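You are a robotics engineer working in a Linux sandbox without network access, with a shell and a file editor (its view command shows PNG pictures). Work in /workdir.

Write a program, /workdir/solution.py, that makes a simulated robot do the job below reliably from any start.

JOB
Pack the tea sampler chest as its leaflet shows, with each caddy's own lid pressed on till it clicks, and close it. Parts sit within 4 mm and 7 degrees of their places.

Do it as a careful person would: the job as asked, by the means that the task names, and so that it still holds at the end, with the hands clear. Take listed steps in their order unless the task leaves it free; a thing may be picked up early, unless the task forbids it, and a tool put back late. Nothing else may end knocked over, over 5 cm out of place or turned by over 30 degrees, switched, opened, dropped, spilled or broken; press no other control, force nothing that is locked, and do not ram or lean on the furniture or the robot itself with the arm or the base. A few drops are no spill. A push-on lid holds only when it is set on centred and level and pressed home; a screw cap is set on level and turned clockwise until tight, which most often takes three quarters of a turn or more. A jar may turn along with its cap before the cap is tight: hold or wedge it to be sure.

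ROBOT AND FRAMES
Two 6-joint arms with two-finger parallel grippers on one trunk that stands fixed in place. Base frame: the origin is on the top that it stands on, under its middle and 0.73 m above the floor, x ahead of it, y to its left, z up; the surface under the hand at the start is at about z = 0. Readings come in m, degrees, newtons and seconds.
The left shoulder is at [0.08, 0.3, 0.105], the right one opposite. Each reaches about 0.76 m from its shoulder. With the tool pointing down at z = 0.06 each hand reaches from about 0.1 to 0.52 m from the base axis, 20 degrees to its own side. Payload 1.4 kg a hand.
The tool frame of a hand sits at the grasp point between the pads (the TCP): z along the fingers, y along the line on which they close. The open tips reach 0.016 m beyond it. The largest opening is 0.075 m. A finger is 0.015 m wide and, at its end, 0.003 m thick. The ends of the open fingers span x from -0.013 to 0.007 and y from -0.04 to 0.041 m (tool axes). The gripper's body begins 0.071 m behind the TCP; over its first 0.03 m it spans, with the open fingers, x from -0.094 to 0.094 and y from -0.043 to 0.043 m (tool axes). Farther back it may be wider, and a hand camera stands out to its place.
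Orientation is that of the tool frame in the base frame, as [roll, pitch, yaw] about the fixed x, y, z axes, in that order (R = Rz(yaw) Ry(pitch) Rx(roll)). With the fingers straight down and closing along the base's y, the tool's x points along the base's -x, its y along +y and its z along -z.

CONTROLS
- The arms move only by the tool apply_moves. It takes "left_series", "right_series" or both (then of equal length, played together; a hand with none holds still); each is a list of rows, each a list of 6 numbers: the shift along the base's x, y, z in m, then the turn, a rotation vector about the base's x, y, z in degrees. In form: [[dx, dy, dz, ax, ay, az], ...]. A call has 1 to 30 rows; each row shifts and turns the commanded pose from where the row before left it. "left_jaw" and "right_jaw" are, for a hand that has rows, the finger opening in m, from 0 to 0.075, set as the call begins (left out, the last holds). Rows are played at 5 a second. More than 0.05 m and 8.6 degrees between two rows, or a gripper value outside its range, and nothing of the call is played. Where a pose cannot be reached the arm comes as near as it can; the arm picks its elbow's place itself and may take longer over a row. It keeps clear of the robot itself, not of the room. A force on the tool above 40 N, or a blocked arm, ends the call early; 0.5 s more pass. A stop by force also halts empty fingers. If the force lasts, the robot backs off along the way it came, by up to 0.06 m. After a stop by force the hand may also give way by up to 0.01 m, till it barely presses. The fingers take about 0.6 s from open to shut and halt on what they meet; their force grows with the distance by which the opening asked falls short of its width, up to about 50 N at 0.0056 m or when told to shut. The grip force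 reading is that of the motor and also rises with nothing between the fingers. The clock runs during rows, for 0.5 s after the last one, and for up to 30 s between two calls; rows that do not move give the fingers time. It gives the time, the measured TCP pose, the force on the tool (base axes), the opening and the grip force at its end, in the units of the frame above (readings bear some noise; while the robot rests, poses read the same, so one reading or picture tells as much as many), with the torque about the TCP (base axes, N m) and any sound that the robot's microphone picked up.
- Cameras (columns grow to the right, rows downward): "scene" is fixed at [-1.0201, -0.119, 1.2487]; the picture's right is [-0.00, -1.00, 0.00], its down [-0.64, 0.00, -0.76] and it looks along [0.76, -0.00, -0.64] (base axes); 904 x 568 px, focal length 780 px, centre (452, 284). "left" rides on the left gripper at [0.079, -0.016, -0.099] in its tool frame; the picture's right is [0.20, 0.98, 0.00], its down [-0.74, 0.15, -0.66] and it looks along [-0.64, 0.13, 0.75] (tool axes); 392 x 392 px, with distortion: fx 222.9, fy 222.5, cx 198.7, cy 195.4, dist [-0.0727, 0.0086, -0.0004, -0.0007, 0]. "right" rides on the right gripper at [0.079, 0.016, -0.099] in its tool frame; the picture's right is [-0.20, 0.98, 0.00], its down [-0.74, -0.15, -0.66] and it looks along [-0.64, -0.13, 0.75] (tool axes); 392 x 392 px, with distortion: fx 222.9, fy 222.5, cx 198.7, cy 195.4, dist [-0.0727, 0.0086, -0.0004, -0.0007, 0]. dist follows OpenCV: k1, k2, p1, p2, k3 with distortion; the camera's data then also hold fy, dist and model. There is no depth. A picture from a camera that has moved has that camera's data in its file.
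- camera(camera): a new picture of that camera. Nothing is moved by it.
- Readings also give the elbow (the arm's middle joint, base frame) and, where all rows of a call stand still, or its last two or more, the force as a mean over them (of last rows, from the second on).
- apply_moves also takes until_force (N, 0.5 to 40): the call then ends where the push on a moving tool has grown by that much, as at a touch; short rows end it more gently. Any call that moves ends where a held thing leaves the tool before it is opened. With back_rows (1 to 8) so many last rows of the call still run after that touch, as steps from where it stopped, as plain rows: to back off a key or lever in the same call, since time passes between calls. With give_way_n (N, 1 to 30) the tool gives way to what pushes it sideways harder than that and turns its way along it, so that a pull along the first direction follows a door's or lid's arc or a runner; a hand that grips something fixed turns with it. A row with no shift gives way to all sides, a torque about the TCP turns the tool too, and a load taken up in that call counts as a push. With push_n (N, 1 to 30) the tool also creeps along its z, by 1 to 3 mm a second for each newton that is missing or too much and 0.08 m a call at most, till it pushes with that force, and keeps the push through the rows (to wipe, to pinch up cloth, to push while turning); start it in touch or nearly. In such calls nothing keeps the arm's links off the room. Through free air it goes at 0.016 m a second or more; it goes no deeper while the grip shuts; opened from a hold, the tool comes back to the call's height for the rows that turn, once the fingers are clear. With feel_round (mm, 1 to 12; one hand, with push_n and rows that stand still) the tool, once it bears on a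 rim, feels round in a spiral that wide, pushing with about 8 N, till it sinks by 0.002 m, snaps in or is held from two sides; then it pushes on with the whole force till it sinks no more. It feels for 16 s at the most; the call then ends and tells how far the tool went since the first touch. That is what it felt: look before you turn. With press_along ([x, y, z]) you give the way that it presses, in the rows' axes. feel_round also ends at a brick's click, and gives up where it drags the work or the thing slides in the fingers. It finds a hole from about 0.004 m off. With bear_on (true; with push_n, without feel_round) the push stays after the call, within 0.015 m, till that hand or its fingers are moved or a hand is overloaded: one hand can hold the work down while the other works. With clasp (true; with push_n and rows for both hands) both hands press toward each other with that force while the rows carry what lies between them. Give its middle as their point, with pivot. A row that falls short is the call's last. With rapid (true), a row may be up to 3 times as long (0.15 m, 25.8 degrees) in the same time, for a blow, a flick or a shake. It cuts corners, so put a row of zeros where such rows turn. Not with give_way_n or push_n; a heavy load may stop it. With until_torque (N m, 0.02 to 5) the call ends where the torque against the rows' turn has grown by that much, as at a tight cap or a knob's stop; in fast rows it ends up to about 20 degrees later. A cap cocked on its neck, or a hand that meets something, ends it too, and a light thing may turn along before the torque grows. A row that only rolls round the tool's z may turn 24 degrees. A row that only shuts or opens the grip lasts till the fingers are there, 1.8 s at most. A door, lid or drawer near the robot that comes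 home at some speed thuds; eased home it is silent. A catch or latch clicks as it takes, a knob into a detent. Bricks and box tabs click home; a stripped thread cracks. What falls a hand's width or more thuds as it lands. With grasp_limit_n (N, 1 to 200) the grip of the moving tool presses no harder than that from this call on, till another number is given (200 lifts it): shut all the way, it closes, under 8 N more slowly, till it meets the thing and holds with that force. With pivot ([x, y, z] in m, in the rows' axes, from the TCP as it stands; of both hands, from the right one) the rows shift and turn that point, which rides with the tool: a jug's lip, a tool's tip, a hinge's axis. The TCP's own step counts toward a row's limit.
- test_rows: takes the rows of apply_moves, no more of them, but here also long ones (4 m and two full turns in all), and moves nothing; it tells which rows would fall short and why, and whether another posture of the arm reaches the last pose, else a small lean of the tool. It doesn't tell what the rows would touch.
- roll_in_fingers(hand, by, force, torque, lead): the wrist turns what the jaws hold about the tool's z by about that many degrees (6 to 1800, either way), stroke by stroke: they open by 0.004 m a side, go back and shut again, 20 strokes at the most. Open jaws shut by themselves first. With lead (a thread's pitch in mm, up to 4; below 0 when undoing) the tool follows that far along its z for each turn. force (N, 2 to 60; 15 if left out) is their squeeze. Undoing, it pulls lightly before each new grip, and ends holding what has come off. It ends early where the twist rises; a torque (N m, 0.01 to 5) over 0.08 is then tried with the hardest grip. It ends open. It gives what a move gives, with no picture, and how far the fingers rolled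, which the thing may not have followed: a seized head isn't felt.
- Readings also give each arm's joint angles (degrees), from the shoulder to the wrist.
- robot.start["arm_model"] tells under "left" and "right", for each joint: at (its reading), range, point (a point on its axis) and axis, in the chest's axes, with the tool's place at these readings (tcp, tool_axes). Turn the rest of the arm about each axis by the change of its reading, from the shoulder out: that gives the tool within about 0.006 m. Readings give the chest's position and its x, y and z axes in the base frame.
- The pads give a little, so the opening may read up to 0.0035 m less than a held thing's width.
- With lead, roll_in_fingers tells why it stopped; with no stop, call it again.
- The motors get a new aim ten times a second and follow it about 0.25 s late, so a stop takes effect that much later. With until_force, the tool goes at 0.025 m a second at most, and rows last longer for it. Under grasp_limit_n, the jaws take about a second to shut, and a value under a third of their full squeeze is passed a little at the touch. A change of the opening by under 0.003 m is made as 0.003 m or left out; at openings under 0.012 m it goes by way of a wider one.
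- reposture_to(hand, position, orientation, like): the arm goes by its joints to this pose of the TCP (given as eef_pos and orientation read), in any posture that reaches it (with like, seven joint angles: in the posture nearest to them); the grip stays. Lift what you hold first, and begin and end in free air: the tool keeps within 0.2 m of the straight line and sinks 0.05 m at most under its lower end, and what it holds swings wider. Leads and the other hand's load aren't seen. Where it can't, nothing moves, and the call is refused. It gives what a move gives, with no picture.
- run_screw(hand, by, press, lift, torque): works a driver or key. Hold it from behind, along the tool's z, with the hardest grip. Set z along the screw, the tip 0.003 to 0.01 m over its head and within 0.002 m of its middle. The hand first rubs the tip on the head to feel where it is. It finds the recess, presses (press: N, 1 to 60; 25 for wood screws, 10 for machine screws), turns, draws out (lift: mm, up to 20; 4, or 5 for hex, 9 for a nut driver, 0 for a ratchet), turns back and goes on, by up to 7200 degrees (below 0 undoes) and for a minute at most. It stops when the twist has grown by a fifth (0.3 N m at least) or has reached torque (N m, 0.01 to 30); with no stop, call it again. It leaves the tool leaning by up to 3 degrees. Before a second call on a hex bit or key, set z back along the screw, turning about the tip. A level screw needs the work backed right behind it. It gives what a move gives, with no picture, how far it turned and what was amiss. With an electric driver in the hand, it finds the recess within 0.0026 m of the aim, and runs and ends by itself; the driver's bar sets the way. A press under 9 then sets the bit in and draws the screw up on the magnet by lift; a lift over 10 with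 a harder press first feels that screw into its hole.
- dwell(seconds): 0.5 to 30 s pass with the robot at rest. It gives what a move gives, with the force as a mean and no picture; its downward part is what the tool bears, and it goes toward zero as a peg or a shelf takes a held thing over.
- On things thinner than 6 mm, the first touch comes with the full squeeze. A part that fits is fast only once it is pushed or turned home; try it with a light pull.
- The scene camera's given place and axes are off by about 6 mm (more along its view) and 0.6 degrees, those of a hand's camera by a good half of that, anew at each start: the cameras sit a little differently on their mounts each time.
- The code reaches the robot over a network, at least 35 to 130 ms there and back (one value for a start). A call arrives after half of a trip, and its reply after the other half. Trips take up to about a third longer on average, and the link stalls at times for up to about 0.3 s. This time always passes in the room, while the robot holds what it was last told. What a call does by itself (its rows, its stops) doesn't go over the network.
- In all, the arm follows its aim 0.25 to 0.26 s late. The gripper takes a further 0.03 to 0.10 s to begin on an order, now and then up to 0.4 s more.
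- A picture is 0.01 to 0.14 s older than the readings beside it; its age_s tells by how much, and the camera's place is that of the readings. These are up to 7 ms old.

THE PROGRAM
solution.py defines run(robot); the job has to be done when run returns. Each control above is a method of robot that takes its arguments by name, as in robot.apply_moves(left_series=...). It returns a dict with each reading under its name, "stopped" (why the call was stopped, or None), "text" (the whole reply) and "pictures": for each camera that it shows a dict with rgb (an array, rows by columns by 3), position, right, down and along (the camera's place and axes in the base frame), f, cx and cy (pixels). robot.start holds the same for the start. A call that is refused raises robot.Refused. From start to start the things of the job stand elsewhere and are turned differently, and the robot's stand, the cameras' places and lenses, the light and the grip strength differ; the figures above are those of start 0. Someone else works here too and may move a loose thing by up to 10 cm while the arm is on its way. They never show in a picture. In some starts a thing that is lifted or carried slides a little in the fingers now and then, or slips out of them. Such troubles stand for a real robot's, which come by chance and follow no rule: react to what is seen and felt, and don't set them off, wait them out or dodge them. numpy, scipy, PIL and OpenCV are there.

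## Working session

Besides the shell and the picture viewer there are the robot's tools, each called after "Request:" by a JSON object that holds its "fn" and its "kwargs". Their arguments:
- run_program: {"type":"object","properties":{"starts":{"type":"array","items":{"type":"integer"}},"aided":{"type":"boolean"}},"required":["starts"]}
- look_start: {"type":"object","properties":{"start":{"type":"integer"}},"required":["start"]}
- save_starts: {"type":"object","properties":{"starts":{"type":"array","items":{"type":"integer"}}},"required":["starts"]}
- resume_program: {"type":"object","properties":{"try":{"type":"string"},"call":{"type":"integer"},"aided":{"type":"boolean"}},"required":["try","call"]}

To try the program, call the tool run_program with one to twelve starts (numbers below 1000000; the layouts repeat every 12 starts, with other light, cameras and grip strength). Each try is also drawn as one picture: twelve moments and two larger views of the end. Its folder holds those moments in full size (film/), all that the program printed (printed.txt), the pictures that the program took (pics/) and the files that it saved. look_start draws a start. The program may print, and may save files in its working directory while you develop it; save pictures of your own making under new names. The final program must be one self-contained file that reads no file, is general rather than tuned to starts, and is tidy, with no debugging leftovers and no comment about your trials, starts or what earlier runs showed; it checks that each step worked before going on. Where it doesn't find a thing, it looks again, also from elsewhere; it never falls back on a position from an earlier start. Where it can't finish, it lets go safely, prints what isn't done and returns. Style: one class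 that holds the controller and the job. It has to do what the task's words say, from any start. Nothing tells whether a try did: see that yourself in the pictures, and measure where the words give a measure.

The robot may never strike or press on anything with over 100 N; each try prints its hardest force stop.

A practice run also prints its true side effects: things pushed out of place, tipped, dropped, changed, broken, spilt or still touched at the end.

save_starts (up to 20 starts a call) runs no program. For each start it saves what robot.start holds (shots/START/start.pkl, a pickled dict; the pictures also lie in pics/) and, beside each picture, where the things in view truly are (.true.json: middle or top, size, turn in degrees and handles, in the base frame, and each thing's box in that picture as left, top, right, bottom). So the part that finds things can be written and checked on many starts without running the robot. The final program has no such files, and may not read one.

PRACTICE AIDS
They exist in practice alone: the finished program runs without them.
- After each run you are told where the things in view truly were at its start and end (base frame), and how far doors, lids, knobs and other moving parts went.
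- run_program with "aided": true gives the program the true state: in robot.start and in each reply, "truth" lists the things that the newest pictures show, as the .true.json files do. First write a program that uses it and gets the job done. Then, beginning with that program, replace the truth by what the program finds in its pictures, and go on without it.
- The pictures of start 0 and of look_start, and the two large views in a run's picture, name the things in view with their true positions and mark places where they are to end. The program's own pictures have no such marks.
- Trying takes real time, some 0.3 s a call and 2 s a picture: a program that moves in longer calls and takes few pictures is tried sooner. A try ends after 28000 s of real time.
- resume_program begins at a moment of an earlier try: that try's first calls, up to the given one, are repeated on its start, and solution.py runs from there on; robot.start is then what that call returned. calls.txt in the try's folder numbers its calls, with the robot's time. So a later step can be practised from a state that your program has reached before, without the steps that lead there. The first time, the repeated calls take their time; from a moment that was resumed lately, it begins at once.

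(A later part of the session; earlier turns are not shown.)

Request:
{"fn": "run_program", "kwargs": {"starts": [102,103,104,105,106,107,108,109,110,111,112,113], "aided": true}}

```text
start 102: the program ran to its end; ended at 700 s after 392 calls; force stops 0; side effects: none; picture: runs/044_start102/film.png
truly, at the start (base frame, m): sampler chest middle [0.376, -0.215, 0.02], turned -59.0 degrees; long divider middle [0.171, -0.104, 0.022], turned -37.0 degrees; short divider middle [0.131, -0.156, 0.022], turned -37.0 degrees; short divider middle [0.151, -0.13, 0.022], turned -37.0 degrees; small red caddy middle [0.309, 0.057, 0.028], turned -38.0 degrees; small yellow caddy middle [0.295, -0.054, 0.028], turned -37.0 degrees; small green caddy middle [0.236, 0.158, 0.028], turned -44.0 degrees; small blue caddy middle [0.133, 0.036, 0.028], turned -12.0 degrees; small purple caddy middle [0.428, -0.055, 0.028], turned -46.0 degrees; small black caddy middle [0.204, -0.003, 0.028], turned -70.0 degrees; glazed chest lid middle [0.623, -0.298, 0.033], turned -50.0 degrees; red caddy lid middle [0.439, -0.485, 0.007], turned -9.0 degrees; yellow caddy lid middle [0.53, -0.503, 0.007], turned -33.0 degrees; green caddy lid middle [0.28, -0.373, 0.007], turned -59.0 degrees; blue caddy lid middle [0.413, -0.383, 0.007], turned -55.0 degrees; purple caddy lid middle [0.549, -0.396, 0.007], turned -19.0 degrees
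truly, at the end (base frame, m): sampler chest middle [0.371, -0.213, 0.02], turned -59.0 degrees; long divider middle [0.37, -0.213, 0.023], turned 121.0 degrees; short divider middle [0.384, -0.235, 0.023], turned -149.0 degrees; short divider middle [0.357, -0.191, 0.023], turned -149.0 degrees; small red caddy middle [0.365, -0.157, 0.034], turned -59.0 degrees; small yellow caddy middle [0.391, -0.199, 0.034], turned -59.0 degrees; small green caddy middle [0.418, -0.245, 0.034], turned -59.0 degrees; small blue caddy middle [0.321, -0.183, 0.034], turned -59.0 degrees; small black caddy middle [0.377, -0.271, 0.034], turned -149.0 degrees; glazed chest lid middle [0.369, -0.213, 0.063], turned -59.0 degrees; red caddy lid middle [0.365, -0.157, 0.059], turned 68.0 degrees; yellow caddy lid middle [0.391, -0.199, 0.059], turned 0.0 degrees; green caddy lid middle [0.418, -0.245, 0.059], turned 3.0 degrees; blue caddy lid middle [0.321, -0.183, 0.059], turned -23.0 degrees; purple caddy lid middle [0.348, -0.227, 0.059], turned -17.0 degrees; black caddy lid middle [0.377, -0.271, 0.059], turned -73.0 degrees
The chest is packed and closed.
done 16

start 103: the program ran to its end; ended at 693 s after 375 calls; force stops 0; side effects: none; picture: runs/044_start103/film.png
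truly, at the start (base frame, m): sampler chest middle [0.326, -0.148, 0.02], turned -45.0 degrees; long divider middle [0.176, -0.158, 0.022], turned -54.0 degrees; short divider middle [0.123, -0.197, 0.022], turned -54.0 degrees; short divider middle [0.15, -0.178, 0.022], turned -54.0 degrees; small red caddy middle [0.284, 0.106, 0.028], turned -58.0 degrees; small yellow caddy middle [0.268, -0.008, 0.028], turned -48.0 degrees; small green caddy middle [0.211, 0.16, 0.028], turned -33.0 degrees; small blue caddy middle [0.096, 0.089, 0.028], turned -28.0 degrees; small purple caddy middle [0.369, -0.016, 0.028], turned -57.0 degrees; small black caddy middle [0.17, -0.006, 0.028], turned -62.0 degrees; glazed chest lid middle [0.567, -0.247, 0.033], turned -36.0 degrees; red caddy lid middle [0.45, -0.486, 0.007], turned -14.0 degrees; green caddy lid middle [0.259, -0.341, 0.007], turned -22.0 degrees; blue caddy lid middle [0.5, -0.351, 0.007], turned -68.0 degrees; purple caddy lid middle [0.359, -0.329, 0.007], turned -59.0 degrees; black caddy lid middle [0.412, -0.271, 0.007], turned -65.0 degrees
truly, at the end (base frame, m): sampler chest middle [0.322, -0.147, 0.02], turned -45.0 degrees; small red caddy middle [0.305, -0.093, 0.034], turned -45.0 degrees; small yellow caddy middle [0.339, -0.129, 0.034], turned -135.0 degrees; small green caddy middle [0.375, -0.167, 0.034], turned -45.0 degrees; small purple caddy middle [0.305, -0.166, 0.034], turned -45.0 degrees; small black caddy middle [0.339, -0.202, 0.034], turned -45.0 degrees; glazed chest lid middle [0.321, -0.147, 0.063], turned -45.0 degrees; red caddy lid middle [0.305, -0.093, 0.059], turned 15.0 degrees; yellow caddy lid middle [0.339, -0.129, 0.059], turned 88.0 degrees; green caddy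 lid middle [0.375, -0.167, 0.059], turned 22.0 degrees; blue caddy lid middle [0.269, -0.13, 0.059], turned 36.0 degrees; purple caddy lid middle [0.305, -0.166, 0.059], turned -30.0 degrees; black caddy lid middle [0.339, -0.202, 0.059], turned -51.0 degrees; divider rack middle [0.15, -0.178, 0.007], turned -54.0 degrees; tall water glass middle [-0.057, 0.226, 0.044], turned -45.0 degrees; short brew glass middle [-0.092, 0.106, 0.032], turned -45.0 degrees
The chest is packed and closed.
done 16

start 104: the program ran to its end; ended at 782 s after 412 calls; force stops 0; side effects: none; picture: runs/044_start104/film.png
truly, at the start (base frame, m): sampler chest middle [0.372, -0.207, 0.02], turned -72.0 degrees; long divider middle [0.135, -0.078, 0.022], turned -44.0 degrees; short divider middle [0.089, -0.125, 0.022], turned -44.0 degrees; short divider middle [0.112, -0.102, 0.022], turned -44.0 degrees; small red caddy middle [0.249, 0.021, 0.028], turned -52.0 degrees; small yellow caddy middle [0.25, -0.085, 0.028], turned -65.0 degrees; small green caddy middle [0.287, 0.113, 0.028], turned -46.0 degrees; small blue caddy middle [0.192, 0.094, 0.028], turned -40.0 degrees; small purple caddy middle [0.321, -0.05, 0.028], turned -28.0 degrees; small black caddy middle [0.164, -0.029, 0.028], turned -48.0 degrees; glazed chest lid middle [0.575, -0.342, 0.033], turned -46.0 degrees; red caddy lid middle [0.353, -0.484, 0.007], turned -37.0 degrees; yellow caddy lid middle [0.549, -0.48, 0.007], turned -44.0 degrees; green caddy lid middle [0.293, -0.403, 0.007], turned -51.0 degrees; blue caddy lid middle [0.495, -0.403, 0.007], turned -37.0 degrees; purple caddy lid middle [0.462, -0.471, 0.007], turned -61.0 degrees
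truly, at the end (base frame, m): sampler chest middle [0.368, -0.205, 0.02], turned -72.0 degrees; long divider middle [0.368, -0.204, 0.023], turned -72.0 degrees; short divider middle [0.36, -0.18, 0.023], turned -162.0 degrees; short divider middle [0.376, -0.229, 0.023], turned 18.0 degrees; small red caddy middle [0.375, -0.15, 0.034], turned -72.0 degrees; small yellow caddy middle [0.393, -0.196, 0.034], turned 18.0 degrees; small green caddy middle [0.407, -0.246, 0.034], turned -72.0 degrees; small blue caddy middle [0.327, -0.165, 0.034], turned -162.0 degrees; small purple caddy middle [0.342, -0.213, 0.034], turned -163.0 degrees; small black caddy middle [0.359, -0.262, 0.034], turned -73.0 degrees; glazed chest lid middle [0.367, -0.204, 0.063], turned -72.0 degrees; red caddy lid middle [0.375, -0.15, 0.059], turned 25.0 degrees; yellow caddy lid middle [0.393, -0.196, 0.059], turned -24.0 degrees; green caddy lid middle [0.407, -0.246, 0.059], turned -31.0 degrees; blue caddy lid middle [0.327, -0.165, 0.059], turned 114.0 degrees; purple caddy lid middle [0.342, -0.213, 0.059], turned -58.0 degrees
Trouble: the green caddy slipped out of the fingers.
The chest is packed and closed.
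done 16

start 105: the program ran to its end; ended at 744 s after 389 calls; force stops 0; side effects: none; picture: runs/044_start105/film.png
truly, at the start (base frame, m): sampler chest middle [0.37, -0.219, 0.02], turned -58.0 degrees; long divider middle [0.166, -0.12, 0.022], turned -52.0 degrees; short divider middle [0.114, -0.161, 0.022], turned -52.0 degrees; short divider middle [0.14, -0.14, 0.022], turned -52.0 degrees; small red caddy middle [0.3, 0.069, 0.028], turned -63.0 degrees; small yellow caddy middle [0.446, -0.063, 0.028], turned -69.0 degrees; small green caddy middle [0.257, 0.142, 0.028], turned -18.0 degrees; small blue caddy middle [0.106, 0.035, 0.028], turned -63.0 degrees; small purple caddy middle [0.26, -0.073, 0.028], turned -44.0 degrees; small black caddy middle [0.357, -0.019, 0.028], turned -75.0 degrees; glazed chest lid middle [0.625, -0.29, 0.033], turned -42.0 degrees; red caddy lid middle [0.4, -0.459, 0.007], turned -44.0 degrees; yellow caddy lid middle [0.53, -0.448, 0.007], turned -57.0 degrees; green caddy lid middle [0.303, -0.379, 0.007], turned -52.0 degrees; blue caddy lid middle [0.553, -0.371, 0.007], turned -39.0 degrees; purple caddy lid middle [0.441, -0.411, 0.007], turned -25.0 degrees
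truly, at the end (base frame, m): sampler chest middle [0.368, -0.217, 0.02], turned -57.0 degrees; long divider middle [0.368, -0.217, 0.023], turned 123.0 degrees; short divider middle [0.354, -0.195, 0.023], turned -147.0 degrees; short divider middle [0.382, -0.238, 0.023], turned -147.0 degrees; small red caddy middle [0.36, -0.16, 0.034], turned -57.0 degrees; small yellow caddy middle [0.389, -0.203, 0.034], turned -56.0 degrees; small green caddy middle [0.418, -0.246, 0.034], turned -147.0 degrees; small blue caddy middle [0.319, -0.187, 0.034], turned -147.0 degrees; small purple caddy middle [0.347, -0.23, 0.034], turned -57.0 degrees; small black caddy middle [0.374, -0.275, 0.034], turned -57.0 degrees; glazed chest lid middle [0.368, -0.217, 0.063], turned -57.0 degrees; red caddy lid middle [0.36, -0.16, 0.059], turned 18.0 degrees; yellow caddy lid middle [0.389, -0.203, 0.059], turned 78.0 degrees; green caddy lid middle [0.418, -0.246, 0.059], turned -20.0 degrees; blue caddy lid middle [0.319, -0.187, 0.059], turned 97.0 degrees; purple caddy lid middle [0.347, -0.23, 0.059], turned 7.0 degrees
The chest is packed and closed.
done 16

start 106: the program ran to its end; ended at 721 s after 397 calls; force stops 0; side effects: none; picture: runs/044_start106/film.png
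truly, at the start (base frame, m): sampler chest middle [0.334, -0.206, 0.02], turned -37.0 degrees; long divider middle [0.115, -0.113, 0.022], turned -33.0 degrees; short divider middle [0.079, -0.168, 0.022], turned -33.0 degrees; short divider middle [0.097, -0.14, 0.022], turned -33.0 degrees; small red caddy middle [0.258, 0.002, 0.028], turned -45.0 degrees; small yellow caddy middle [0.244, -0.098, 0.028], turned -66.0 degrees; small green caddy middle [0.206, 0.069, 0.028], turned -54.0 degrees; small blue caddy middle [0.162, 0.012, 0.028], turned -48.0 degrees; small purple caddy middle [0.305, -0.04, 0.028], turned -51.0 degrees; small black caddy middle [0.205, -0.035, 0.028], turned -45.0 degrees; glazed chest lid middle [0.574, -0.344, 0.033], turned -46.0 degrees; red caddy lid middle [0.358, -0.537, 0.007], turned -62.0 degrees; yellow caddy lid middle [0.515, -0.488, 0.007], turned -6.0 degrees; green caddy lid middle [0.305, -0.345, 0.007], turned -73.0 degrees; blue caddy lid middle [0.362, -0.42, 0.007], turned -32.0 degrees; purple caddy lid middle [0.393, -0.479, 0.007], turned -31.0 degrees
truly, at the end (base frame, m): sampler chest middle [0.33, -0.204, 0.02], turned -37.0 degrees; long divider middle [0.329, -0.204, 0.023], turned 143.0 degrees; short divider middle [0.35, -0.219, 0.023], turned -127.0 degrees; short divider middle [0.309, -0.188, 0.023], turned -127.0 degrees; small red caddy middle [0.302, -0.153, 0.034], turned -37.0 degrees; small yellow caddy middle [0.344, -0.182, 0.034], turned -37.0 degrees; small green caddy middle [0.384, -0.215, 0.034], turned -127.0 degrees; small blue caddy middle [0.273, -0.194, 0.034], turned -37.0 degrees; small purple caddy middle [0.313, -0.224, 0.034], turned -127.0 degrees; small black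 caddy middle [0.355, -0.256, 0.034], turned -127.0 degrees; glazed chest lid middle [0.329, -0.204, 0.063], turned -37.0 degrees; red caddy lid middle [0.302, -0.153, 0.059], turned 22.0 degrees; yellow caddy lid middle [0.344, -0.182, 0.059], turned -28.0 degrees; green caddy lid middle [0.384, -0.215, 0.059], turned -34.0 degrees; blue caddy lid middle [0.273, -0.194, 0.059], turned 21.0 degrees; purple caddy lid middle [0.313, -0.224, 0.059], turned 7.0 degrees
Trouble: the chest lid slipped out of the fingers.
The chest is packed and closed.
done 16

start 107: the program ran to its end; ended at 809 s after 415 calls; force stops 0; side effects: none; picture: runs/044_start107/film.png
truly, at the start (base frame, m): sampler chest middle [0.36, -0.123, 0.02], turned -35.0 degrees; long divider middle [0.11, -0.107, 0.022], turned -33.0 degrees; short divider middle [0.074, -0.162, 0.022], turned -33.0 degrees; short divider middle [0.092, -0.134, 0.022], turned -33.0 degrees; small red caddy middle [0.294, 0.142, 0.028], turned -40.0 degrees; small green caddy middle [0.206, 0.165, 0.028], turned -37.0 degrees; small blue caddy middle [0.254, 0.084, 0.028], turned -19.0 degrees; small purple caddy middle [0.296, 0.023, 0.028], turned -39.0 degrees; small black caddy middle [0.184, 0.02, 0.028], turned -73.0 degrees; glazed chest lid middle [0.556, -0.233, 0.033], turned -46.0 degrees; red caddy lid middle [0.386, -0.476, 0.007], turned -10.0 degrees; yellow caddy lid middle [0.524, -0.401, 0.007], turned -42.0 degrees; green caddy lid middle [0.365, -0.292, 0.007], turned -20.0 degrees; blue caddy lid middle [0.49, -0.317, 0.007], turned -30.0 degrees; purple caddy lid middle [0.404, -0.379, 0.007], turned -71.0 degrees; black caddy lid middle [0.272, -0.288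, 0.007], turned -50.0 degrees
truly, at the end (base frame, m): sampler chest middle [0.355, -0.126, 0.02], turned -36.0 degrees; long divider middle [0.355, -0.126, 0.023], turned 144.0 degrees; short divider middle [0.335, -0.111, 0.023], turned -126.0 degrees; small red caddy middle [0.329, -0.075, 0.034], turned -127.0 degrees; small yellow caddy middle [0.37, -0.106, 0.034], turned -37.0 degrees; small green caddy middle [0.41, -0.136, 0.034], turned 144.0 degrees; small blue caddy middle [0.299, -0.118, 0.034], turned -126.0 degrees; small purple caddy middle [0.339, -0.148, 0.034], turned -126.0 degrees; small black caddy middle [0.381, -0.178, 0.034], turned -127.0 degrees; glazed chest lid middle [0.355, -0.126, 0.063], turned -37.0 degrees; red caddy lid middle [0.329, -0.075, 0.059], turned 57.0 degrees; yellow caddy lid middle [0.37, -0.106, 0.059], turned 71.0 degrees; green caddy lid middle [0.41, -0.136, 0.059], turned 18.0 degrees; blue caddy lid middle [0.299, -0.118, 0.059], turned 113.0 degrees; purple caddy lid middle [0.339, -0.148, 0.059], turned -18.0 degrees; black caddy lid middle [0.381, -0.178, 0.059], turned -42.0 degrees
The chest is packed and closed.
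done 16

start 108: the program ran to its end; ended at 735 s after 394 calls; force stops 0; side effects: none; picture: runs/044_start108/film.png
truly, at the start (base frame, m): sampler chest middle [0.371, -0.062, 0.02], turned -41.0 degrees; long divider middle [0.165, -0.124, 0.022], turned -34.0 degrees; short divider middle [0.129, -0.179, 0.022], turned -34.0 degrees; short divider middle [0.147, -0.152, 0.022], turned -34.0 degrees; small red caddy middle [0.266, 0.162, 0.028], turned -49.0 degrees; small yellow caddy middle [0.19, -0.031, 0.028], turned -11.0 degrees; small green caddy middle [0.294, 0.274, 0.028], turned -24.0 degrees; small blue caddy middle [0.111, 0.056, 0.028], turned -30.0 degrees; small purple caddy middle [0.352, 0.111, 0.028], turned -18.0 degrees; small black caddy middle [0.198, 0.104, 0.028], turned -68.0 degrees; glazed chest lid middle [0.554, -0.183, 0.033], turned -46.0 degrees; red caddy lid middle [0.345, -0.343, 0.007], turned -75.0 degrees; yellow caddy lid middle [0.483, -0.359, 0.007], turned -24.0 degrees; green caddy lid middle [0.387, -0.244, 0.007], turned -30.0 degrees; blue caddy lid middle [0.495, -0.269, 0.007], turned -34.0 degrees; purple caddy lid middle [0.42, -0.307, 0.007], turned -62.0 degrees
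truly, at the end (base frame, m): sampler chest middle [0.367, -0.062, 0.02], turned -41.0 degrees; long divider middle [0.367, -0.062, 0.023], turned 139.0 degrees; small red caddy middle [0.344, -0.009, 0.034], turned -41.0 degrees; small yellow caddy middle [0.383, -0.042, 0.034], turned -41.0 degrees; small green caddy middle [0.422, -0.076, 0.034], turned -41.0 degrees; small blue caddy middle [0.312, -0.047, 0.034], turned 139.0 degrees; small purple caddy middle [0.35, -0.081, 0.034], turned -41.0 degrees; small black caddy middle [0.389, -0.116, 0.034], turned -41.0 degrees; glazed chest lid middle [0.368, -0.061, 0.063], turned -41.0 degrees; red caddy lid middle [0.344, -0.009, 0.059], turned -131.0 degrees; yellow caddy lid middle [0.383, -0.042, 0.059], turned 10.0 degrees; green caddy lid middle [0.422, -0.076, 0.059], turned -11.0 degrees; blue caddy lid middle [0.312, -0.047, 0.059], turned -46.0 degrees; purple caddy lid middle [0.35, -0.081, 0.059], turned -24.0 degrees; black caddy lid middle [0.389, -0.116, 0.059], turned -41.0 degrees; divider rack middle [0.145, -0.154, 0.007], turned -34.0 degrees
The chest is packed and closed.
done 16

start 109: the program ran to its end; ended at 721 s after 395 calls; force stops 0; side effects: none; picture: runs/044_start109/film.png
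truly, at the start (base frame, m): sampler chest middle [0.338, -0.225, 0.02], turned -34.0 degrees; long divider middle [0.135, -0.098, 0.022], turned -20.0 degrees; short divider middle [0.113, -0.16, 0.022], turned -20.0 degrees; short divider middle [0.124, -0.129, 0.022], turned -20.0 degrees; small red caddy middle [0.283, 0.019, 0.028], turned -53.0 degrees; small yellow caddy middle [0.266, -0.093, 0.028], turned -12.0 degrees; small green caddy middle [0.262, 0.113, 0.028], turned -23.0 degrees; small blue caddy middle [0.163, 0.075, 0.028], turned -67.0 degrees; small purple caddy middle [0.403, -0.096, 0.028], turned -25.0 degrees; small black caddy middle [0.207, -0.018, 0.028], turned -30.0 degrees; glazed chest lid middle [0.577, -0.327, 0.033], turned -47.0 degrees; red caddy lid middle [0.386, -0.559, 0.007], turned -17.0 degrees; green caddy lid middle [0.308, -0.437, 0.007], turned -20.0 degrees; blue caddy lid middle [0.472, -0.397, 0.007], turned -53.0 degrees; purple caddy lid middle [0.402, -0.464, 0.007], turned -52.0 degrees; black caddy lid middle [0.387, -0.382, 0.007], turned -71.0 degrees
truly, at the end (base frame, m): sampler chest middle [0.333, -0.223, 0.02], turned -34.0 degrees; short divider middle [0.312, -0.209, 0.023], turned 56.0 degrees; small red caddy middle [0.304, -0.172, 0.034], turned -124.0 degrees; small yellow caddy middle [0.347, -0.202, 0.034], turned -35.0 degrees; small green caddy middle [0.388, -0.23, 0.034], turned 146.0 degrees; small blue caddy middle [0.275, -0.215, 0.034], turned -34.0 degrees; small purple caddy middle [0.317, -0.244, 0.034], turned 56.0 degrees; small black caddy middle [0.361, -0.272, 0.034], turned -125.0 degrees; glazed chest lid middle [0.333, -0.223, 0.063], turned -34.0 degrees; red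 caddy lid middle [0.304, -0.172, 0.059], turned 69.0 degrees; yellow caddy lid middle [0.347, -0.202, 0.059], turned -57.0 degrees; green caddy lid middle [0.388, -0.23, 0.059], turned 22.0 degrees; blue caddy lid middle [0.275, -0.215, 0.059], turned 49.0 degrees; purple caddy lid middle [0.317, -0.244, 0.059], turned -11.0 degrees; black caddy lid middle [0.361, -0.272, 0.059], turned -74.0 degrees; divider rack middle [0.123, -0.131, 0.007], turned -20.0 degrees
The chest is packed and closed.
done 16

start 110: the program ran to its end; ended at 686 s after 372 calls; force stops 0; side effects: none; picture: runs/044_start110/film.png
truly, at the start (base frame, m): sampler chest middle [0.345, -0.195, 0.02], turned -52.0 degrees; long divider middle [0.145, -0.108, 0.022], turned -41.0 degrees; short divider middle [0.102, -0.158, 0.022], turned -41.0 degrees; short divider middle [0.124, -0.133, 0.022], turned -41.0 degrees; small red caddy middle [0.249, 0.012, 0.028], turned -47.0 degrees; small yellow caddy middle [0.242, -0.088, 0.028], turned -44.0 degrees; small green caddy middle [0.102, 0.07, 0.028], turned -69.0 degrees; small blue caddy middle [0.196, 0.062, 0.028], turned -54.0 degrees; small purple caddy middle [0.349, -0.026, 0.028], turned -67.0 degrees; small black caddy middle [0.175, -0.02, 0.028], turned -50.0 degrees; glazed chest lid middle [0.621, -0.347, 0.033], turned -57.0 degrees; red caddy lid middle [0.429, -0.553, 0.007], turned -20.0 degrees; yellow caddy lid middle [0.531, -0.471, 0.007], turned -46.0 degrees; green caddy lid middle [0.257, -0.411, 0.007], turned -22.0 degrees; blue caddy lid middle [0.491, -0.405, 0.007], turned -17.0 degrees; purple caddy lid middle [0.355, -0.45, 0.007], turned -28.0 degrees
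truly, at the end (base frame, m): sampler chest middle [0.34, -0.193, 0.02], turned -52.0 degrees; long divider middle [0.34, -0.194, 0.023], turned 128.0 degrees; short divider middle [0.325, -0.173, 0.023], turned -142.0 degrees; short divider middle [0.356, -0.214, 0.023], turned -142.0 degrees; small red caddy middle [0.329, -0.138, 0.034], turned -143.0 degrees; small yellow caddy middle [0.359, -0.179, 0.034], turned -52.0 degrees; small green caddy middle [0.39, -0.219, 0.034], turned -142.0 degrees; small blue caddy middle [0.288, -0.169, 0.034], turned -52.0 degrees; small purple caddy middle [0.319, -0.21, 0.034], turned 38.0 degrees; small black caddy middle [0.351, -0.25, 0.034], turned -52.0 degrees; glazed chest lid middle [0.34, -0.193, 0.063], turned -52.0 degrees; red caddy lid middle [0.329, -0.138, 0.059], turned -27.0 degrees; yellow caddy lid middle [0.359, -0.179, 0.059], turned -9.0 degrees; green caddy lid middle [0.39, -0.219, 0.059], turned 31.0 degrees; purple caddy lid middle [0.319, -0.21, 0.059], turned 25.0 degrees; black caddy lid middle [0.351, -0.25, 0.059], turned -42.0 degrees
The chest is packed and closed.
done 16

start 111: the program ran to its end; ended at 715 s after 378 calls; force stops 0; side effects: none; picture: runs/044_start111/film.png
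truly, at the start (base frame, m): sampler chest middle [0.312, -0.278, 0.02], turned -34.0 degrees; long divider middle [0.153, -0.137, 0.022], turned -51.0 degrees; short divider middle [0.102, -0.179, 0.022], turned -51.0 degrees; short divider middle [0.127, -0.158, 0.022], turned -51.0 degrees; small red caddy middle [0.251, 0.024, 0.028], turned -50.0 degrees; small yellow caddy middle [0.283, -0.102, 0.028], turned -56.0 degrees; small green caddy middle [0.187, 0.094, 0.028], turned -25.0 degrees; small blue caddy middle [0.132, -0.012, 0.028], turned -26.0 degrees; small purple caddy middle [0.329, -0.041, 0.028], turned -64.0 degrees; small black caddy middle [0.209, -0.062, 0.028], turned -47.0 degrees; glazed chest lid middle [0.61, -0.311, 0.033], turned -38.0 degrees; red caddy lid middle [0.353, -0.554, 0.007], turned -38.0 degrees; yellow caddy lid middle [0.55, -0.501, 0.007], turned -69.0 degrees; green caddy lid middle [0.253, -0.416, 0.007], turned -64.0 degrees; blue caddy lid middle [0.489, -0.416, 0.007], turned -46.0 degrees; purple caddy lid middle [0.448, -0.463, 0.007], turned -69.0 degrees
truly, at the end (base frame, m): sampler chest middle [0.302, -0.274, 0.02], turned -35.0 degrees; long divider middle [0.301, -0.274, 0.023], turned 145.0 degrees; short divider middle [0.322, -0.288, 0.023], turned -125.0 degrees; short divider middle [0.28, -0.259, 0.023], turned -125.0 degrees; small red caddy middle [0.274, -0.223, 0.034], turned -125.0 degrees; small yellow caddy middle [0.317, -0.252, 0.034], turned -125.0 degrees; small green caddy middle [0.356, -0.282, 0.034], turned -35.0 degrees; small blue caddy middle [0.243, -0.266, 0.034], turned -35.0 degrees; small purple caddy middle [0.286, -0.294, 0.034], turned 145.0 degrees; small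 black caddy middle [0.327, -0.324, 0.034], turned -125.0 degrees; glazed chest lid middle [0.301, -0.272, 0.063], turned -35.0 degrees; red caddy lid middle [0.274, -0.223, 0.059], turned 18.0 degrees; yellow caddy lid middle [0.317, -0.252, 0.059], turned -43.0 degrees; green caddy lid middle [0.356, -0.282, 0.059], turned -23.0 degrees; blue caddy lid middle [0.243, -0.266, 0.059], turned -51.0 degrees; purple caddy lid middle [0.286, -0.294, 0.059], turned -43.0 degrees
The chest is packed and closed.
done 16

start 112: the program ran to its end; ended at 830 s after 451 calls; force stops 0; side effects: none; picture: runs/044_start112/film.png
truly, at the start (base frame, m): sampler chest middle [0.36, -0.16, 0.02], turned -57.0 degrees; long divider middle [0.185, -0.161, 0.022], turned -43.0 degrees; short divider middle [0.14, -0.209, 0.022], turned -43.0 degrees; short divider middle [0.162, -0.185, 0.022], turned -43.0 degrees; small red caddy middle [0.297, 0.146, 0.028], turned -41.0 degrees; small yellow caddy middle [0.223, -0.093, 0.028], turned -45.0 degrees; small green caddy middle [0.194, 0.147, 0.028], turned -50.0 degrees; small blue caddy middle [0.114, 0.112, 0.028], turned -52.0 degrees; small black caddy middle [0.197, 0.058, 0.028], turned -42.0 degrees; glazed chest lid middle [0.592, -0.275, 0.033], turned -51.0 degrees; red caddy lid middle [0.459, -0.449, 0.007], turned -18.0 degrees; yellow caddy lid middle [0.528, -0.404, 0.007], turned -57.0 degrees; green caddy lid middle [0.286, -0.353, 0.007], turned -33.0 degrees; blue caddy lid middle [0.397, -0.327, 0.007], turned -38.0 degrees; purple caddy lid middle [0.351, -0.447, 0.007], turned -36.0 degrees; black caddy lid middle [0.301, -0.275, 0.007], turned -70.0 degrees
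truly, at the end (base frame, m): sampler chest middle [0.4, -0.169, 0.02], turned -56.0 degrees; long divider middle [0.4, -0.17, 0.023], turned -56.0 degrees; short divider middle [0.414, -0.191, 0.023], turned 34.0 degrees; short divider middle [0.386, -0.148, 0.023], turned 34.0 degrees; small red caddy middle [0.393, -0.111, 0.034], turned -146.0 degrees; small yellow caddy middle [0.421, -0.157, 0.034], turned 34.0 degrees; small green caddy middle [0.45, -0.198, 0.034], turned -57.0 degrees; small blue caddy middle [0.349, -0.142, 0.034], turned -146.0 degrees; small purple caddy middle [0.377, -0.184, 0.034], turned -56.0 degrees; glazed chest lid middle [0.399, -0.169, 0.063], turned -56.0 degrees; red caddy lid middle [0.393, -0.111, 0.059], turned -74.0 degrees; yellow caddy lid middle [0.421, -0.157, 0.059], turned -23.0 degrees; green caddy lid middle [0.45, -0.198, 0.059], turned 91.0 degrees; blue caddy lid middle [0.349, -0.142, 0.059], turned 11.0 degrees; purple caddy lid middle [0.377, -0.184, 0.059], turned 13.0 degrees; black caddy lid middle [0.407, -0.227, 0.059], turned -64.0 degrees
The chest is packed and closed.
done 16

start 113: the program ran to its end; ended at 730 s after 395 calls; force stops 0; side effects: none; picture: runs/044_start113/film.png
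truly, at the start (base frame, m): sampler chest middle [0.337, -0.238, 0.02], turned -54.0 degrees; long divider middle [0.177, -0.116, 0.022], turned -62.0 degrees; short divider middle [0.119, -0.148, 0.022], turned -62.0 degrees; short divider middle [0.148, -0.132, 0.022], turned -62.0 degrees; small red caddy middle [0.281, 0.021, 0.028], turned -49.0 degrees; small yellow caddy middle [0.259, -0.084, 0.028], turned -42.0 degrees; small green caddy middle [0.248, 0.142, 0.028], turned -60.0 degrees; small blue caddy middle [0.164, 0.076, 0.028], turned -27.0 degrees; small purple caddy middle [0.359, -0.104, 0.028], turned -47.0 degrees; small black caddy middle [0.222, -0.028, 0.028], turned -36.0 degrees; glazed chest lid middle [0.573, -0.334, 0.033], turned -52.0 degrees; red caddy lid middle [0.404, -0.515, 0.007], turned -78.0 degrees; yellow caddy lid middle [0.538, -0.476, 0.007], turned -51.0 degrees; green caddy lid middle [0.344, -0.425, 0.007], turned -62.0 degrees; blue caddy lid middle [0.479, -0.404, 0.007], turned -53.0 degrees; purple caddy lid middle [0.44, -0.45, 0.007], turned -52.0 degrees
truly, at the end (base frame, m): sampler chest middle [0.314, -0.281, 0.02], turned -56.0 degrees; long divider middle [0.314, -0.281, 0.023], turned 124.0 degrees; short divider middle [0.299, -0.26, 0.023], turned -146.0 degrees; short divider middle [0.328, -0.302, 0.023], turned -146.0 degrees; small red caddy middle [0.307, -0.224, 0.034], turned -146.0 degrees; small yellow caddy middle [0.334, -0.266, 0.034], turned 34.0 degrees; small green caddy middle [0.362, -0.308, 0.034], turned -56.0 degrees; small blue caddy middle [0.263, -0.253, 0.034], turned -147.0 degrees; small purple caddy middle [0.291, -0.294, 0.034], turned -56.0 degrees; small black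 caddy middle [0.321, -0.337, 0.034], turned -56.0 degrees; glazed chest lid middle [0.313, -0.281, 0.063], turned -56.0 degrees; red caddy lid middle [0.307, -0.224, 0.059], turned -30.0 degrees; yellow caddy lid middle [0.334, -0.266, 0.059], turned 98.0 degrees; green caddy lid middle [0.362, -0.308, 0.059], turned -45.0 degrees; blue caddy lid middle [0.263, -0.253, 0.059], turned 67.0 degrees; purple caddy lid middle [0.291, -0.294, 0.059], turned -34.0 degrees
The chest is packed and closed.
done 16
```

```bash
cd /workdir && awk 'length>120' packer.py | wc -l && wc -l packer.py && cmp packer.py packer_v8.py && cat solution.py | head -30 && sed -n 1,140p packer.py
```

```text
0
1904 packer.py
import sys; sys.path.insert(0,'/workdir')
from dev import *
def patch(p):
    pass
def run(robot): main(robot,'x','x',patch)
"""Packs the tea sampler chest: dividers, caddies, caddy lids, chest lid.

Every part is located by fitting its edges in the pictures of a hand camera.  The same fits
calibrate the arms, whose readings are off by some millimetres and degrees.  Poses are 4 x 4
matrices in metres, shapes are written in millimetres.
"""
from functools import cache
from itertools import product
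from types import SimpleNamespace

import cv2
import numpy as np
from numpy.linalg import inv, norm
from scipy.linalg import eigh
from scipy.spatial import ConvexHull
from scipy.spatial.transform import Rotation

MM = 1e-3
DEG = np.pi / 180
MM_DEG = np.array([MM] * 3 + [DEG] * 3)

# Arm: joint limits, dead band from friction and stiffness (N m / rad) of the six joints.
LOWER = np.array([-140, -84, 12, -85, -80, -114]) * DEG
UPPER = np.array([140, 112, 170, 85.5, 80, 114]) * DEG
DEAD_BAND = np.array([0.12, 0.6, 0.45, 0.3, 0.2, 0.3]) * DEG
STIFFNESS = np.array([80, 80, 80, 10, 10, 10.0])
MOST_DRIFT = np.array([3, 3, 3, 0.7, 0.7, 0.7]) * MM_DEG
WRIST_TO_TCP = np.array([0.044, 0, 0.1663])
FINGERS_DOWN = np.diag([-1.0, 1, -1])
TCP_TO_PINCH = 0.009
CAMERA_MOUNT = {'right': [79, 16.2, -99.2, -29.48, -36.24, 96.78],
                'left': [79, -16.2, -99.2, -34.36, -27.96, 74.73]}
# Calibration of an arm, in mm and degrees: joint offsets, sag of joints 2 to 5, play of joint 1,
# shift and turn of the camera on its mount, of the arm's foot, and of the tool in this posture.
CALIBRATION = np.r_[np.zeros(6), 0.38, 0.35, -0.9, -0.8, 0.12, np.zeros(10), -0.4, np.zeros(7)]
CALIBRATION_SPREAD = np.r_[0.7, 0.7, 0.7, 2.5, 2, 2.5, 0.2, 0.3, 0.3, 0.4, 0.03,
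                           3, 3, 3, 0.3, 0.3, 0.3, 3, 3, 2, 0.2, 0.3, 0.5,
                           0.4, 0.4, 0.4, 0.1, 0.1, 0.1]

# Posts of the hands, by direction from the arm's foot (degrees, to its inner side) and distance,
# with a height for parking and a turn of the hand for looking round.
PARKED = {'right': (-15, 0.2, 0.125), 'left': (5, 0.14, 0.125)}
SWEEP = {'right': (-60, 70), 'left': (5, 70)}
SURVEY = {'right': [(10, 0.35, 0), (-15, 0.35, 0), (-38, 0.33, 0), (-20, 0.18, 0), (20, 0.18, 0),
                    (60, 0.17, 0), (62, 0.24, 0), (62, 0.31, 0), (35, 0.31, 0)],
          'left': [(20, 0.17, 0), (60, 0.17, 0), (55, 0.25, -75), (55, 0.3, 0), (55, 0.25, 75)]}
# Views of the chest: distance before its middle, turn of the hand (None: facing it), height and tilt.
CHEST_VIEWS = [(0.06, None, 0.12, 0), (0, -85, 0.1, 0), (0, 0, 0.14, 0), (0, 85, 0.1, 0), (0.03, None, 0.09, 25)]
MEETING_PLACES = [(0.24, 0), (0.3, 0), (0.24, -0.06)]
TRAVEL_HEIGHT = 0.088
OUT_OF_REACH, PASSABLE = -1000, -20

# How an edge shows: its inner side is paler, darker or painted, it is any step, or a thin line.
PALE, DARK, PAINT, BORDER, STEP, PALE_LINE, DARK_LINE, LINE = range(8)
# The paints in RGB, in a light in which the table looks like TABLE.
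TABLE = np.array([160, 120, 82.0])
PAINTS = {'red': [170, 42, 38], 'yellow': [176, 136, 26], 'green': [66, 102, 40],
          'blue': [52, 84, 134], 'purple': [104, 42, 92], 'black': [50, 42, 40]}
SURFACES = {'table': TABLE, 'shade': [110, 82, 58], 'wood': [84, 47, 28], 'paper': [165, 152, 145],
            **PAINTS, 'blue side': [98, 102, 122]}

# The leaflet's plan: each caddy's cell, in mm in the chest's frame, whose plate faces -y.
CELLS = {'red': (-51, 25.5), 'yellow': (0, 25.5), 'green': (51, 25.5),
         'blue': (-51, -25.5), 'purple': (0, -25.5), 'black': (51, -25.5)}
# Sizes of the parts in mm; widths and lengths are halves.
CHEST_X, CHEST_Y, SLOT, SLOT_X = 85, 59.5, 2.75, 25.5
DIVIDER_Y, DIVIDER_TOP, CADDY_SHOULDER = 1.95, 34, 46.5
LEAF = [(5.6, 35.3), (0.2, 33.4), (-5, 27.2), (-5.2, 19.1), (0.2, 21), (5.4, 27.2)]
RACK_HEIGHT, RACK_PITCH, CHEST_FLOOR, CHEST_RIM = 0.014, 0.033, 0.006, 0.03
LEAFLET_PLAN, LEAFLET_LEAN, WALL_BEHIND = [(250, 40, 0, -1), (210, 20, 20, 1)], 26 * DEG, 135

# The kinds of things.
# Seeing them.  turns: like positions in a full turn; error: how well a fit tells the pose (mm, degrees);
# proof: the least evidence for a find; postures: how many are tried for a fallen one; level, mark and plan:
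# the height at which it is sought from above, what shows there (None: its paint), and nested rectangles
# (half length, half width, middle, sign) in which that is or is not expected.
# Handling them.  widths: between the fingers, by the hand's yaw; leeway and slack: how much wider these open,
# as a rule and in a tight place; pinch: the height of the grip; steepest: the hand's tilt; force: the squeeze;
# slip: how far it may slide in the grip (mm, degrees); hover and lift: heights before and after taking it.
KINDS = {
    'chest': SimpleNamespace(
        turns=2, error=[0.15, 0.15, 0.2, 0.1, 0.1, 0.07], proof=300,
        level=40, mark='ridge', plan=[(80, 54, 0, 1), (73, 48, 0, 0), (62, 36, 0, -1)]),
    'divider': SimpleNamespace(
        turns=2, error=[0.3, 0.1, 0.5, 0.5, 0.3, 0.1], proof=200,
        level=39, mark='ridge', plan=[(68, 3, 0, -1), (52, 3, 0, 1)],
        widths={0: 0.004}, leeway=0.02, slack=0.012, pinch=0.022, steepest=20, force=40,
        slip=[1.5, 0, 4, 0, 6, 0], hover=0.04, lift=0.045),
    'caddy': SimpleNamespace(
        turns=4, error=[0.4, 0.4, 0.7, 1, 1, 0.7], proof=85, postures=250,
        level=33, mark=None, plan=[(45, 45, 0, -1), (34, 34, 0, 0), (24, 24, 0, 1)],
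        widths={0: 0.044}, leeway=0.022, slack=0.004, pinch=0.0415, steepest=20, force=40,
        slip=[0.7, 0.3, 4, 0.7, 3.5, 0.7], hover=0.04, lift=0.065),
    'lid': SimpleNamespace(
        turns=24, error=[0.3, 0.3, 0.8, 2, 2, 1], proof=50, postures=50,
        level=11, mark=None, plan=[(32, 32, 0, -1), (24, 24, 0, 0), (17, 17, 0, 1)],
        widths={0: 0.04}, leeway=0.02, slack=0.005, pinch=0.0095, steepest=25, force=35,
        slip=[0.7, 0.3, 2, 1, 4, 0.7], hover=0.035, lift=0.028),
    'cover': SimpleNamespace(
        turns=2, error=[0.3, 0.3, 0.4, 0.2, 0.2, 0.1], proof=300, postures=250,
        level=30, mark='wood', plan=[(115, 90, 0, -1), (95, 70, 0, 0), (85, 60, 0, 1)],
        widths={0: 0.012, 90: 0.04}, leeway=0.026, slack=0.015, pinch=0.055, steepest=35, force=50,
        slip=[1.5, 0.3, 4, 1, 6, 0.7], hover=0.035, lift=0.05),
    'jaws': SimpleNamespace(turns=1, error=[0.4, 0.3, 0.5, 0.5, 0.5, 0.5], slip=np.zeros(6))}

# Spreads of a pose (mm, degrees): of a thing on the table, after a fall, in the fingers, flat between their pads,
# in its seat and just let go; of a tool far from the postures in which it was calibrated; and what counts as in place.
RESTING = np.array([4, 4, 0.2, 0.2, 0.2, 5.0])
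TUMBLED = np.array([15, 15, 15, 20, 20, 20.0])
GRIPPED = np.array([1, 0.3, 1, 0.5, 1, 0.3])
CLAMPED = np.array([1, 0.2, 1, 0.1, 1, 0.05])
SEATED = np.array([1.5, 1.5, 0.1, 0.2, 0.2, 2])
RELEASED = np.array([0.8, 0.8, 0.2, 0.3, 0.3, 1])
UNUSUAL_POSTURE = np.array([6, 6, 6, 1.5, 1.5, 1.5])
IN_PLACE = np.array([3, 3, 2, 3, 3, 5])
# Where to aim, in mm, when a thing catches on the rim of its seat.
SEEKING = [(0, 0)] + [(radius * np.cos(angle * DEG), radius * np.sin(angle * DEG))
                      for radius, angles in ((2.2, (0, 180, 60, 240, 120, 300)), (4, range(20, 360, 45)))
                      for angle in angles]


class TeaChestPacker:
    """The controller of the two arms, and the job."""

    def __init__(self, robot):
        self.robot, self.heard, self.chance = robot, '', np.random.default_rng(0)
        self.state, self.covariance = np.zeros(0), np.zeros((0, 0))
        self.right, self.left = self.add_arm('right', 1), self.add_arm('left', -1)
        self.arms = {'right': self.right, 'left': self.left}
        self.take_readings(robot.start)
        for arm in self.arms.values():
            arm.command = self.forward(arm, arm.joints)
        self.things, self.nothing = [], self.add_unknowns(np.zeros(6), np.zeros(6))
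        self.chest = self.add_thing('chest', 'chest', self.chest_shape())
        self.dividers = [self.add_thing(length + ' divider', 'divider', self.divider_shape(half))
                         for length, half in (('long', 78), ('short', 52), ('short', 52))]
        self.caddies = {colour: self.add_thing(colour + ' caddy', 'caddy', self.caddy_shape(colour == 'yellow'), colour)
                        for colour in CELLS}
        self.lids = {colour: self.add_thing(colour + ' lid', 'lid', self.lid_shape(), colour) for colour in CELLS}
        self.cover = self.add_thing('chest lid', 'cover', self.cover_shape())
```

```bash
cd /workdir && grep -n -i -E "open\(|pickle|\.json|import os|import sys|truth|trial|start [0-9]|debug|np\.save|imwrite" packer.py; grep -n "print(" packer.py; cp packer.py solution.py && python -c "import ast;ast.parse(open('solution.py').read())" && tail -30 solution.py && md5sum solution.py
```

```text
1007:        trials = [((3, 2, 2), np.zeros(6)), ((10, 7, 5, 3, 2, 2), np.zeros(6))]
1010:            trials += [((10, 7, 5, 3, 2, 2), guess) for guess in guesses]
1013:            trials += [((4, 3, 2, 2), slide * MM * down) for slide in (3, 6, 9)]
1014:        fits = [self.fit_pose(view, thing, start, covariance + slack, *trial) for trial in trials]
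1855:                    print(f'Trouble: {loss}.')
1857:            print(f'Trouble: the {thing.name} does not go into its place.')
1859:            print(f'Trouble: {trouble}.')
1883:                print(f'Trouble: {loss}.')
1897:            print(f'Trouble: {trouble}.')
1900:        print('Not packed: ' + ', '.join(left_over) + '.' if left_over else 'The chest is packed and closed.')

    def let_go(self):
        """Sets down what the hands hold, and parks them."""
        for arm in self.arms.values():
            try:
                if arm.held:
                    self.put_away(arm)
            except LookupError as loss:
                print(f'Trouble: {loss}.')
        for arm in self.arms.values():
            if not arm.parked:
                self.park(arm)

    def pack(self):
        """Does the job, or lets go and tells what is left of it."""
        try:
            self.survey()
            for stage in self.stages():
                postponed = [step for step in stage if not self.install(*step)]
                if not all(self.install(*step) for step in postponed):
                    break
        except (RuntimeError, ValueError, self.robot.Refused) as trouble:
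            print(f'Trouble: {trouble}.')
        self.let_go()
        left_over = [thing.name for thing in self.things[1:] if thing.name not in self.packed]
        print('Not packed: ' + ', '.join(left_over) + '.' if left_over else 'The chest is packed and closed.')


def run(robot):
    TeaChestPacker(robot).pack()
4b3a7449871e9f879c3fcdd945ed65a2  solution.py
```

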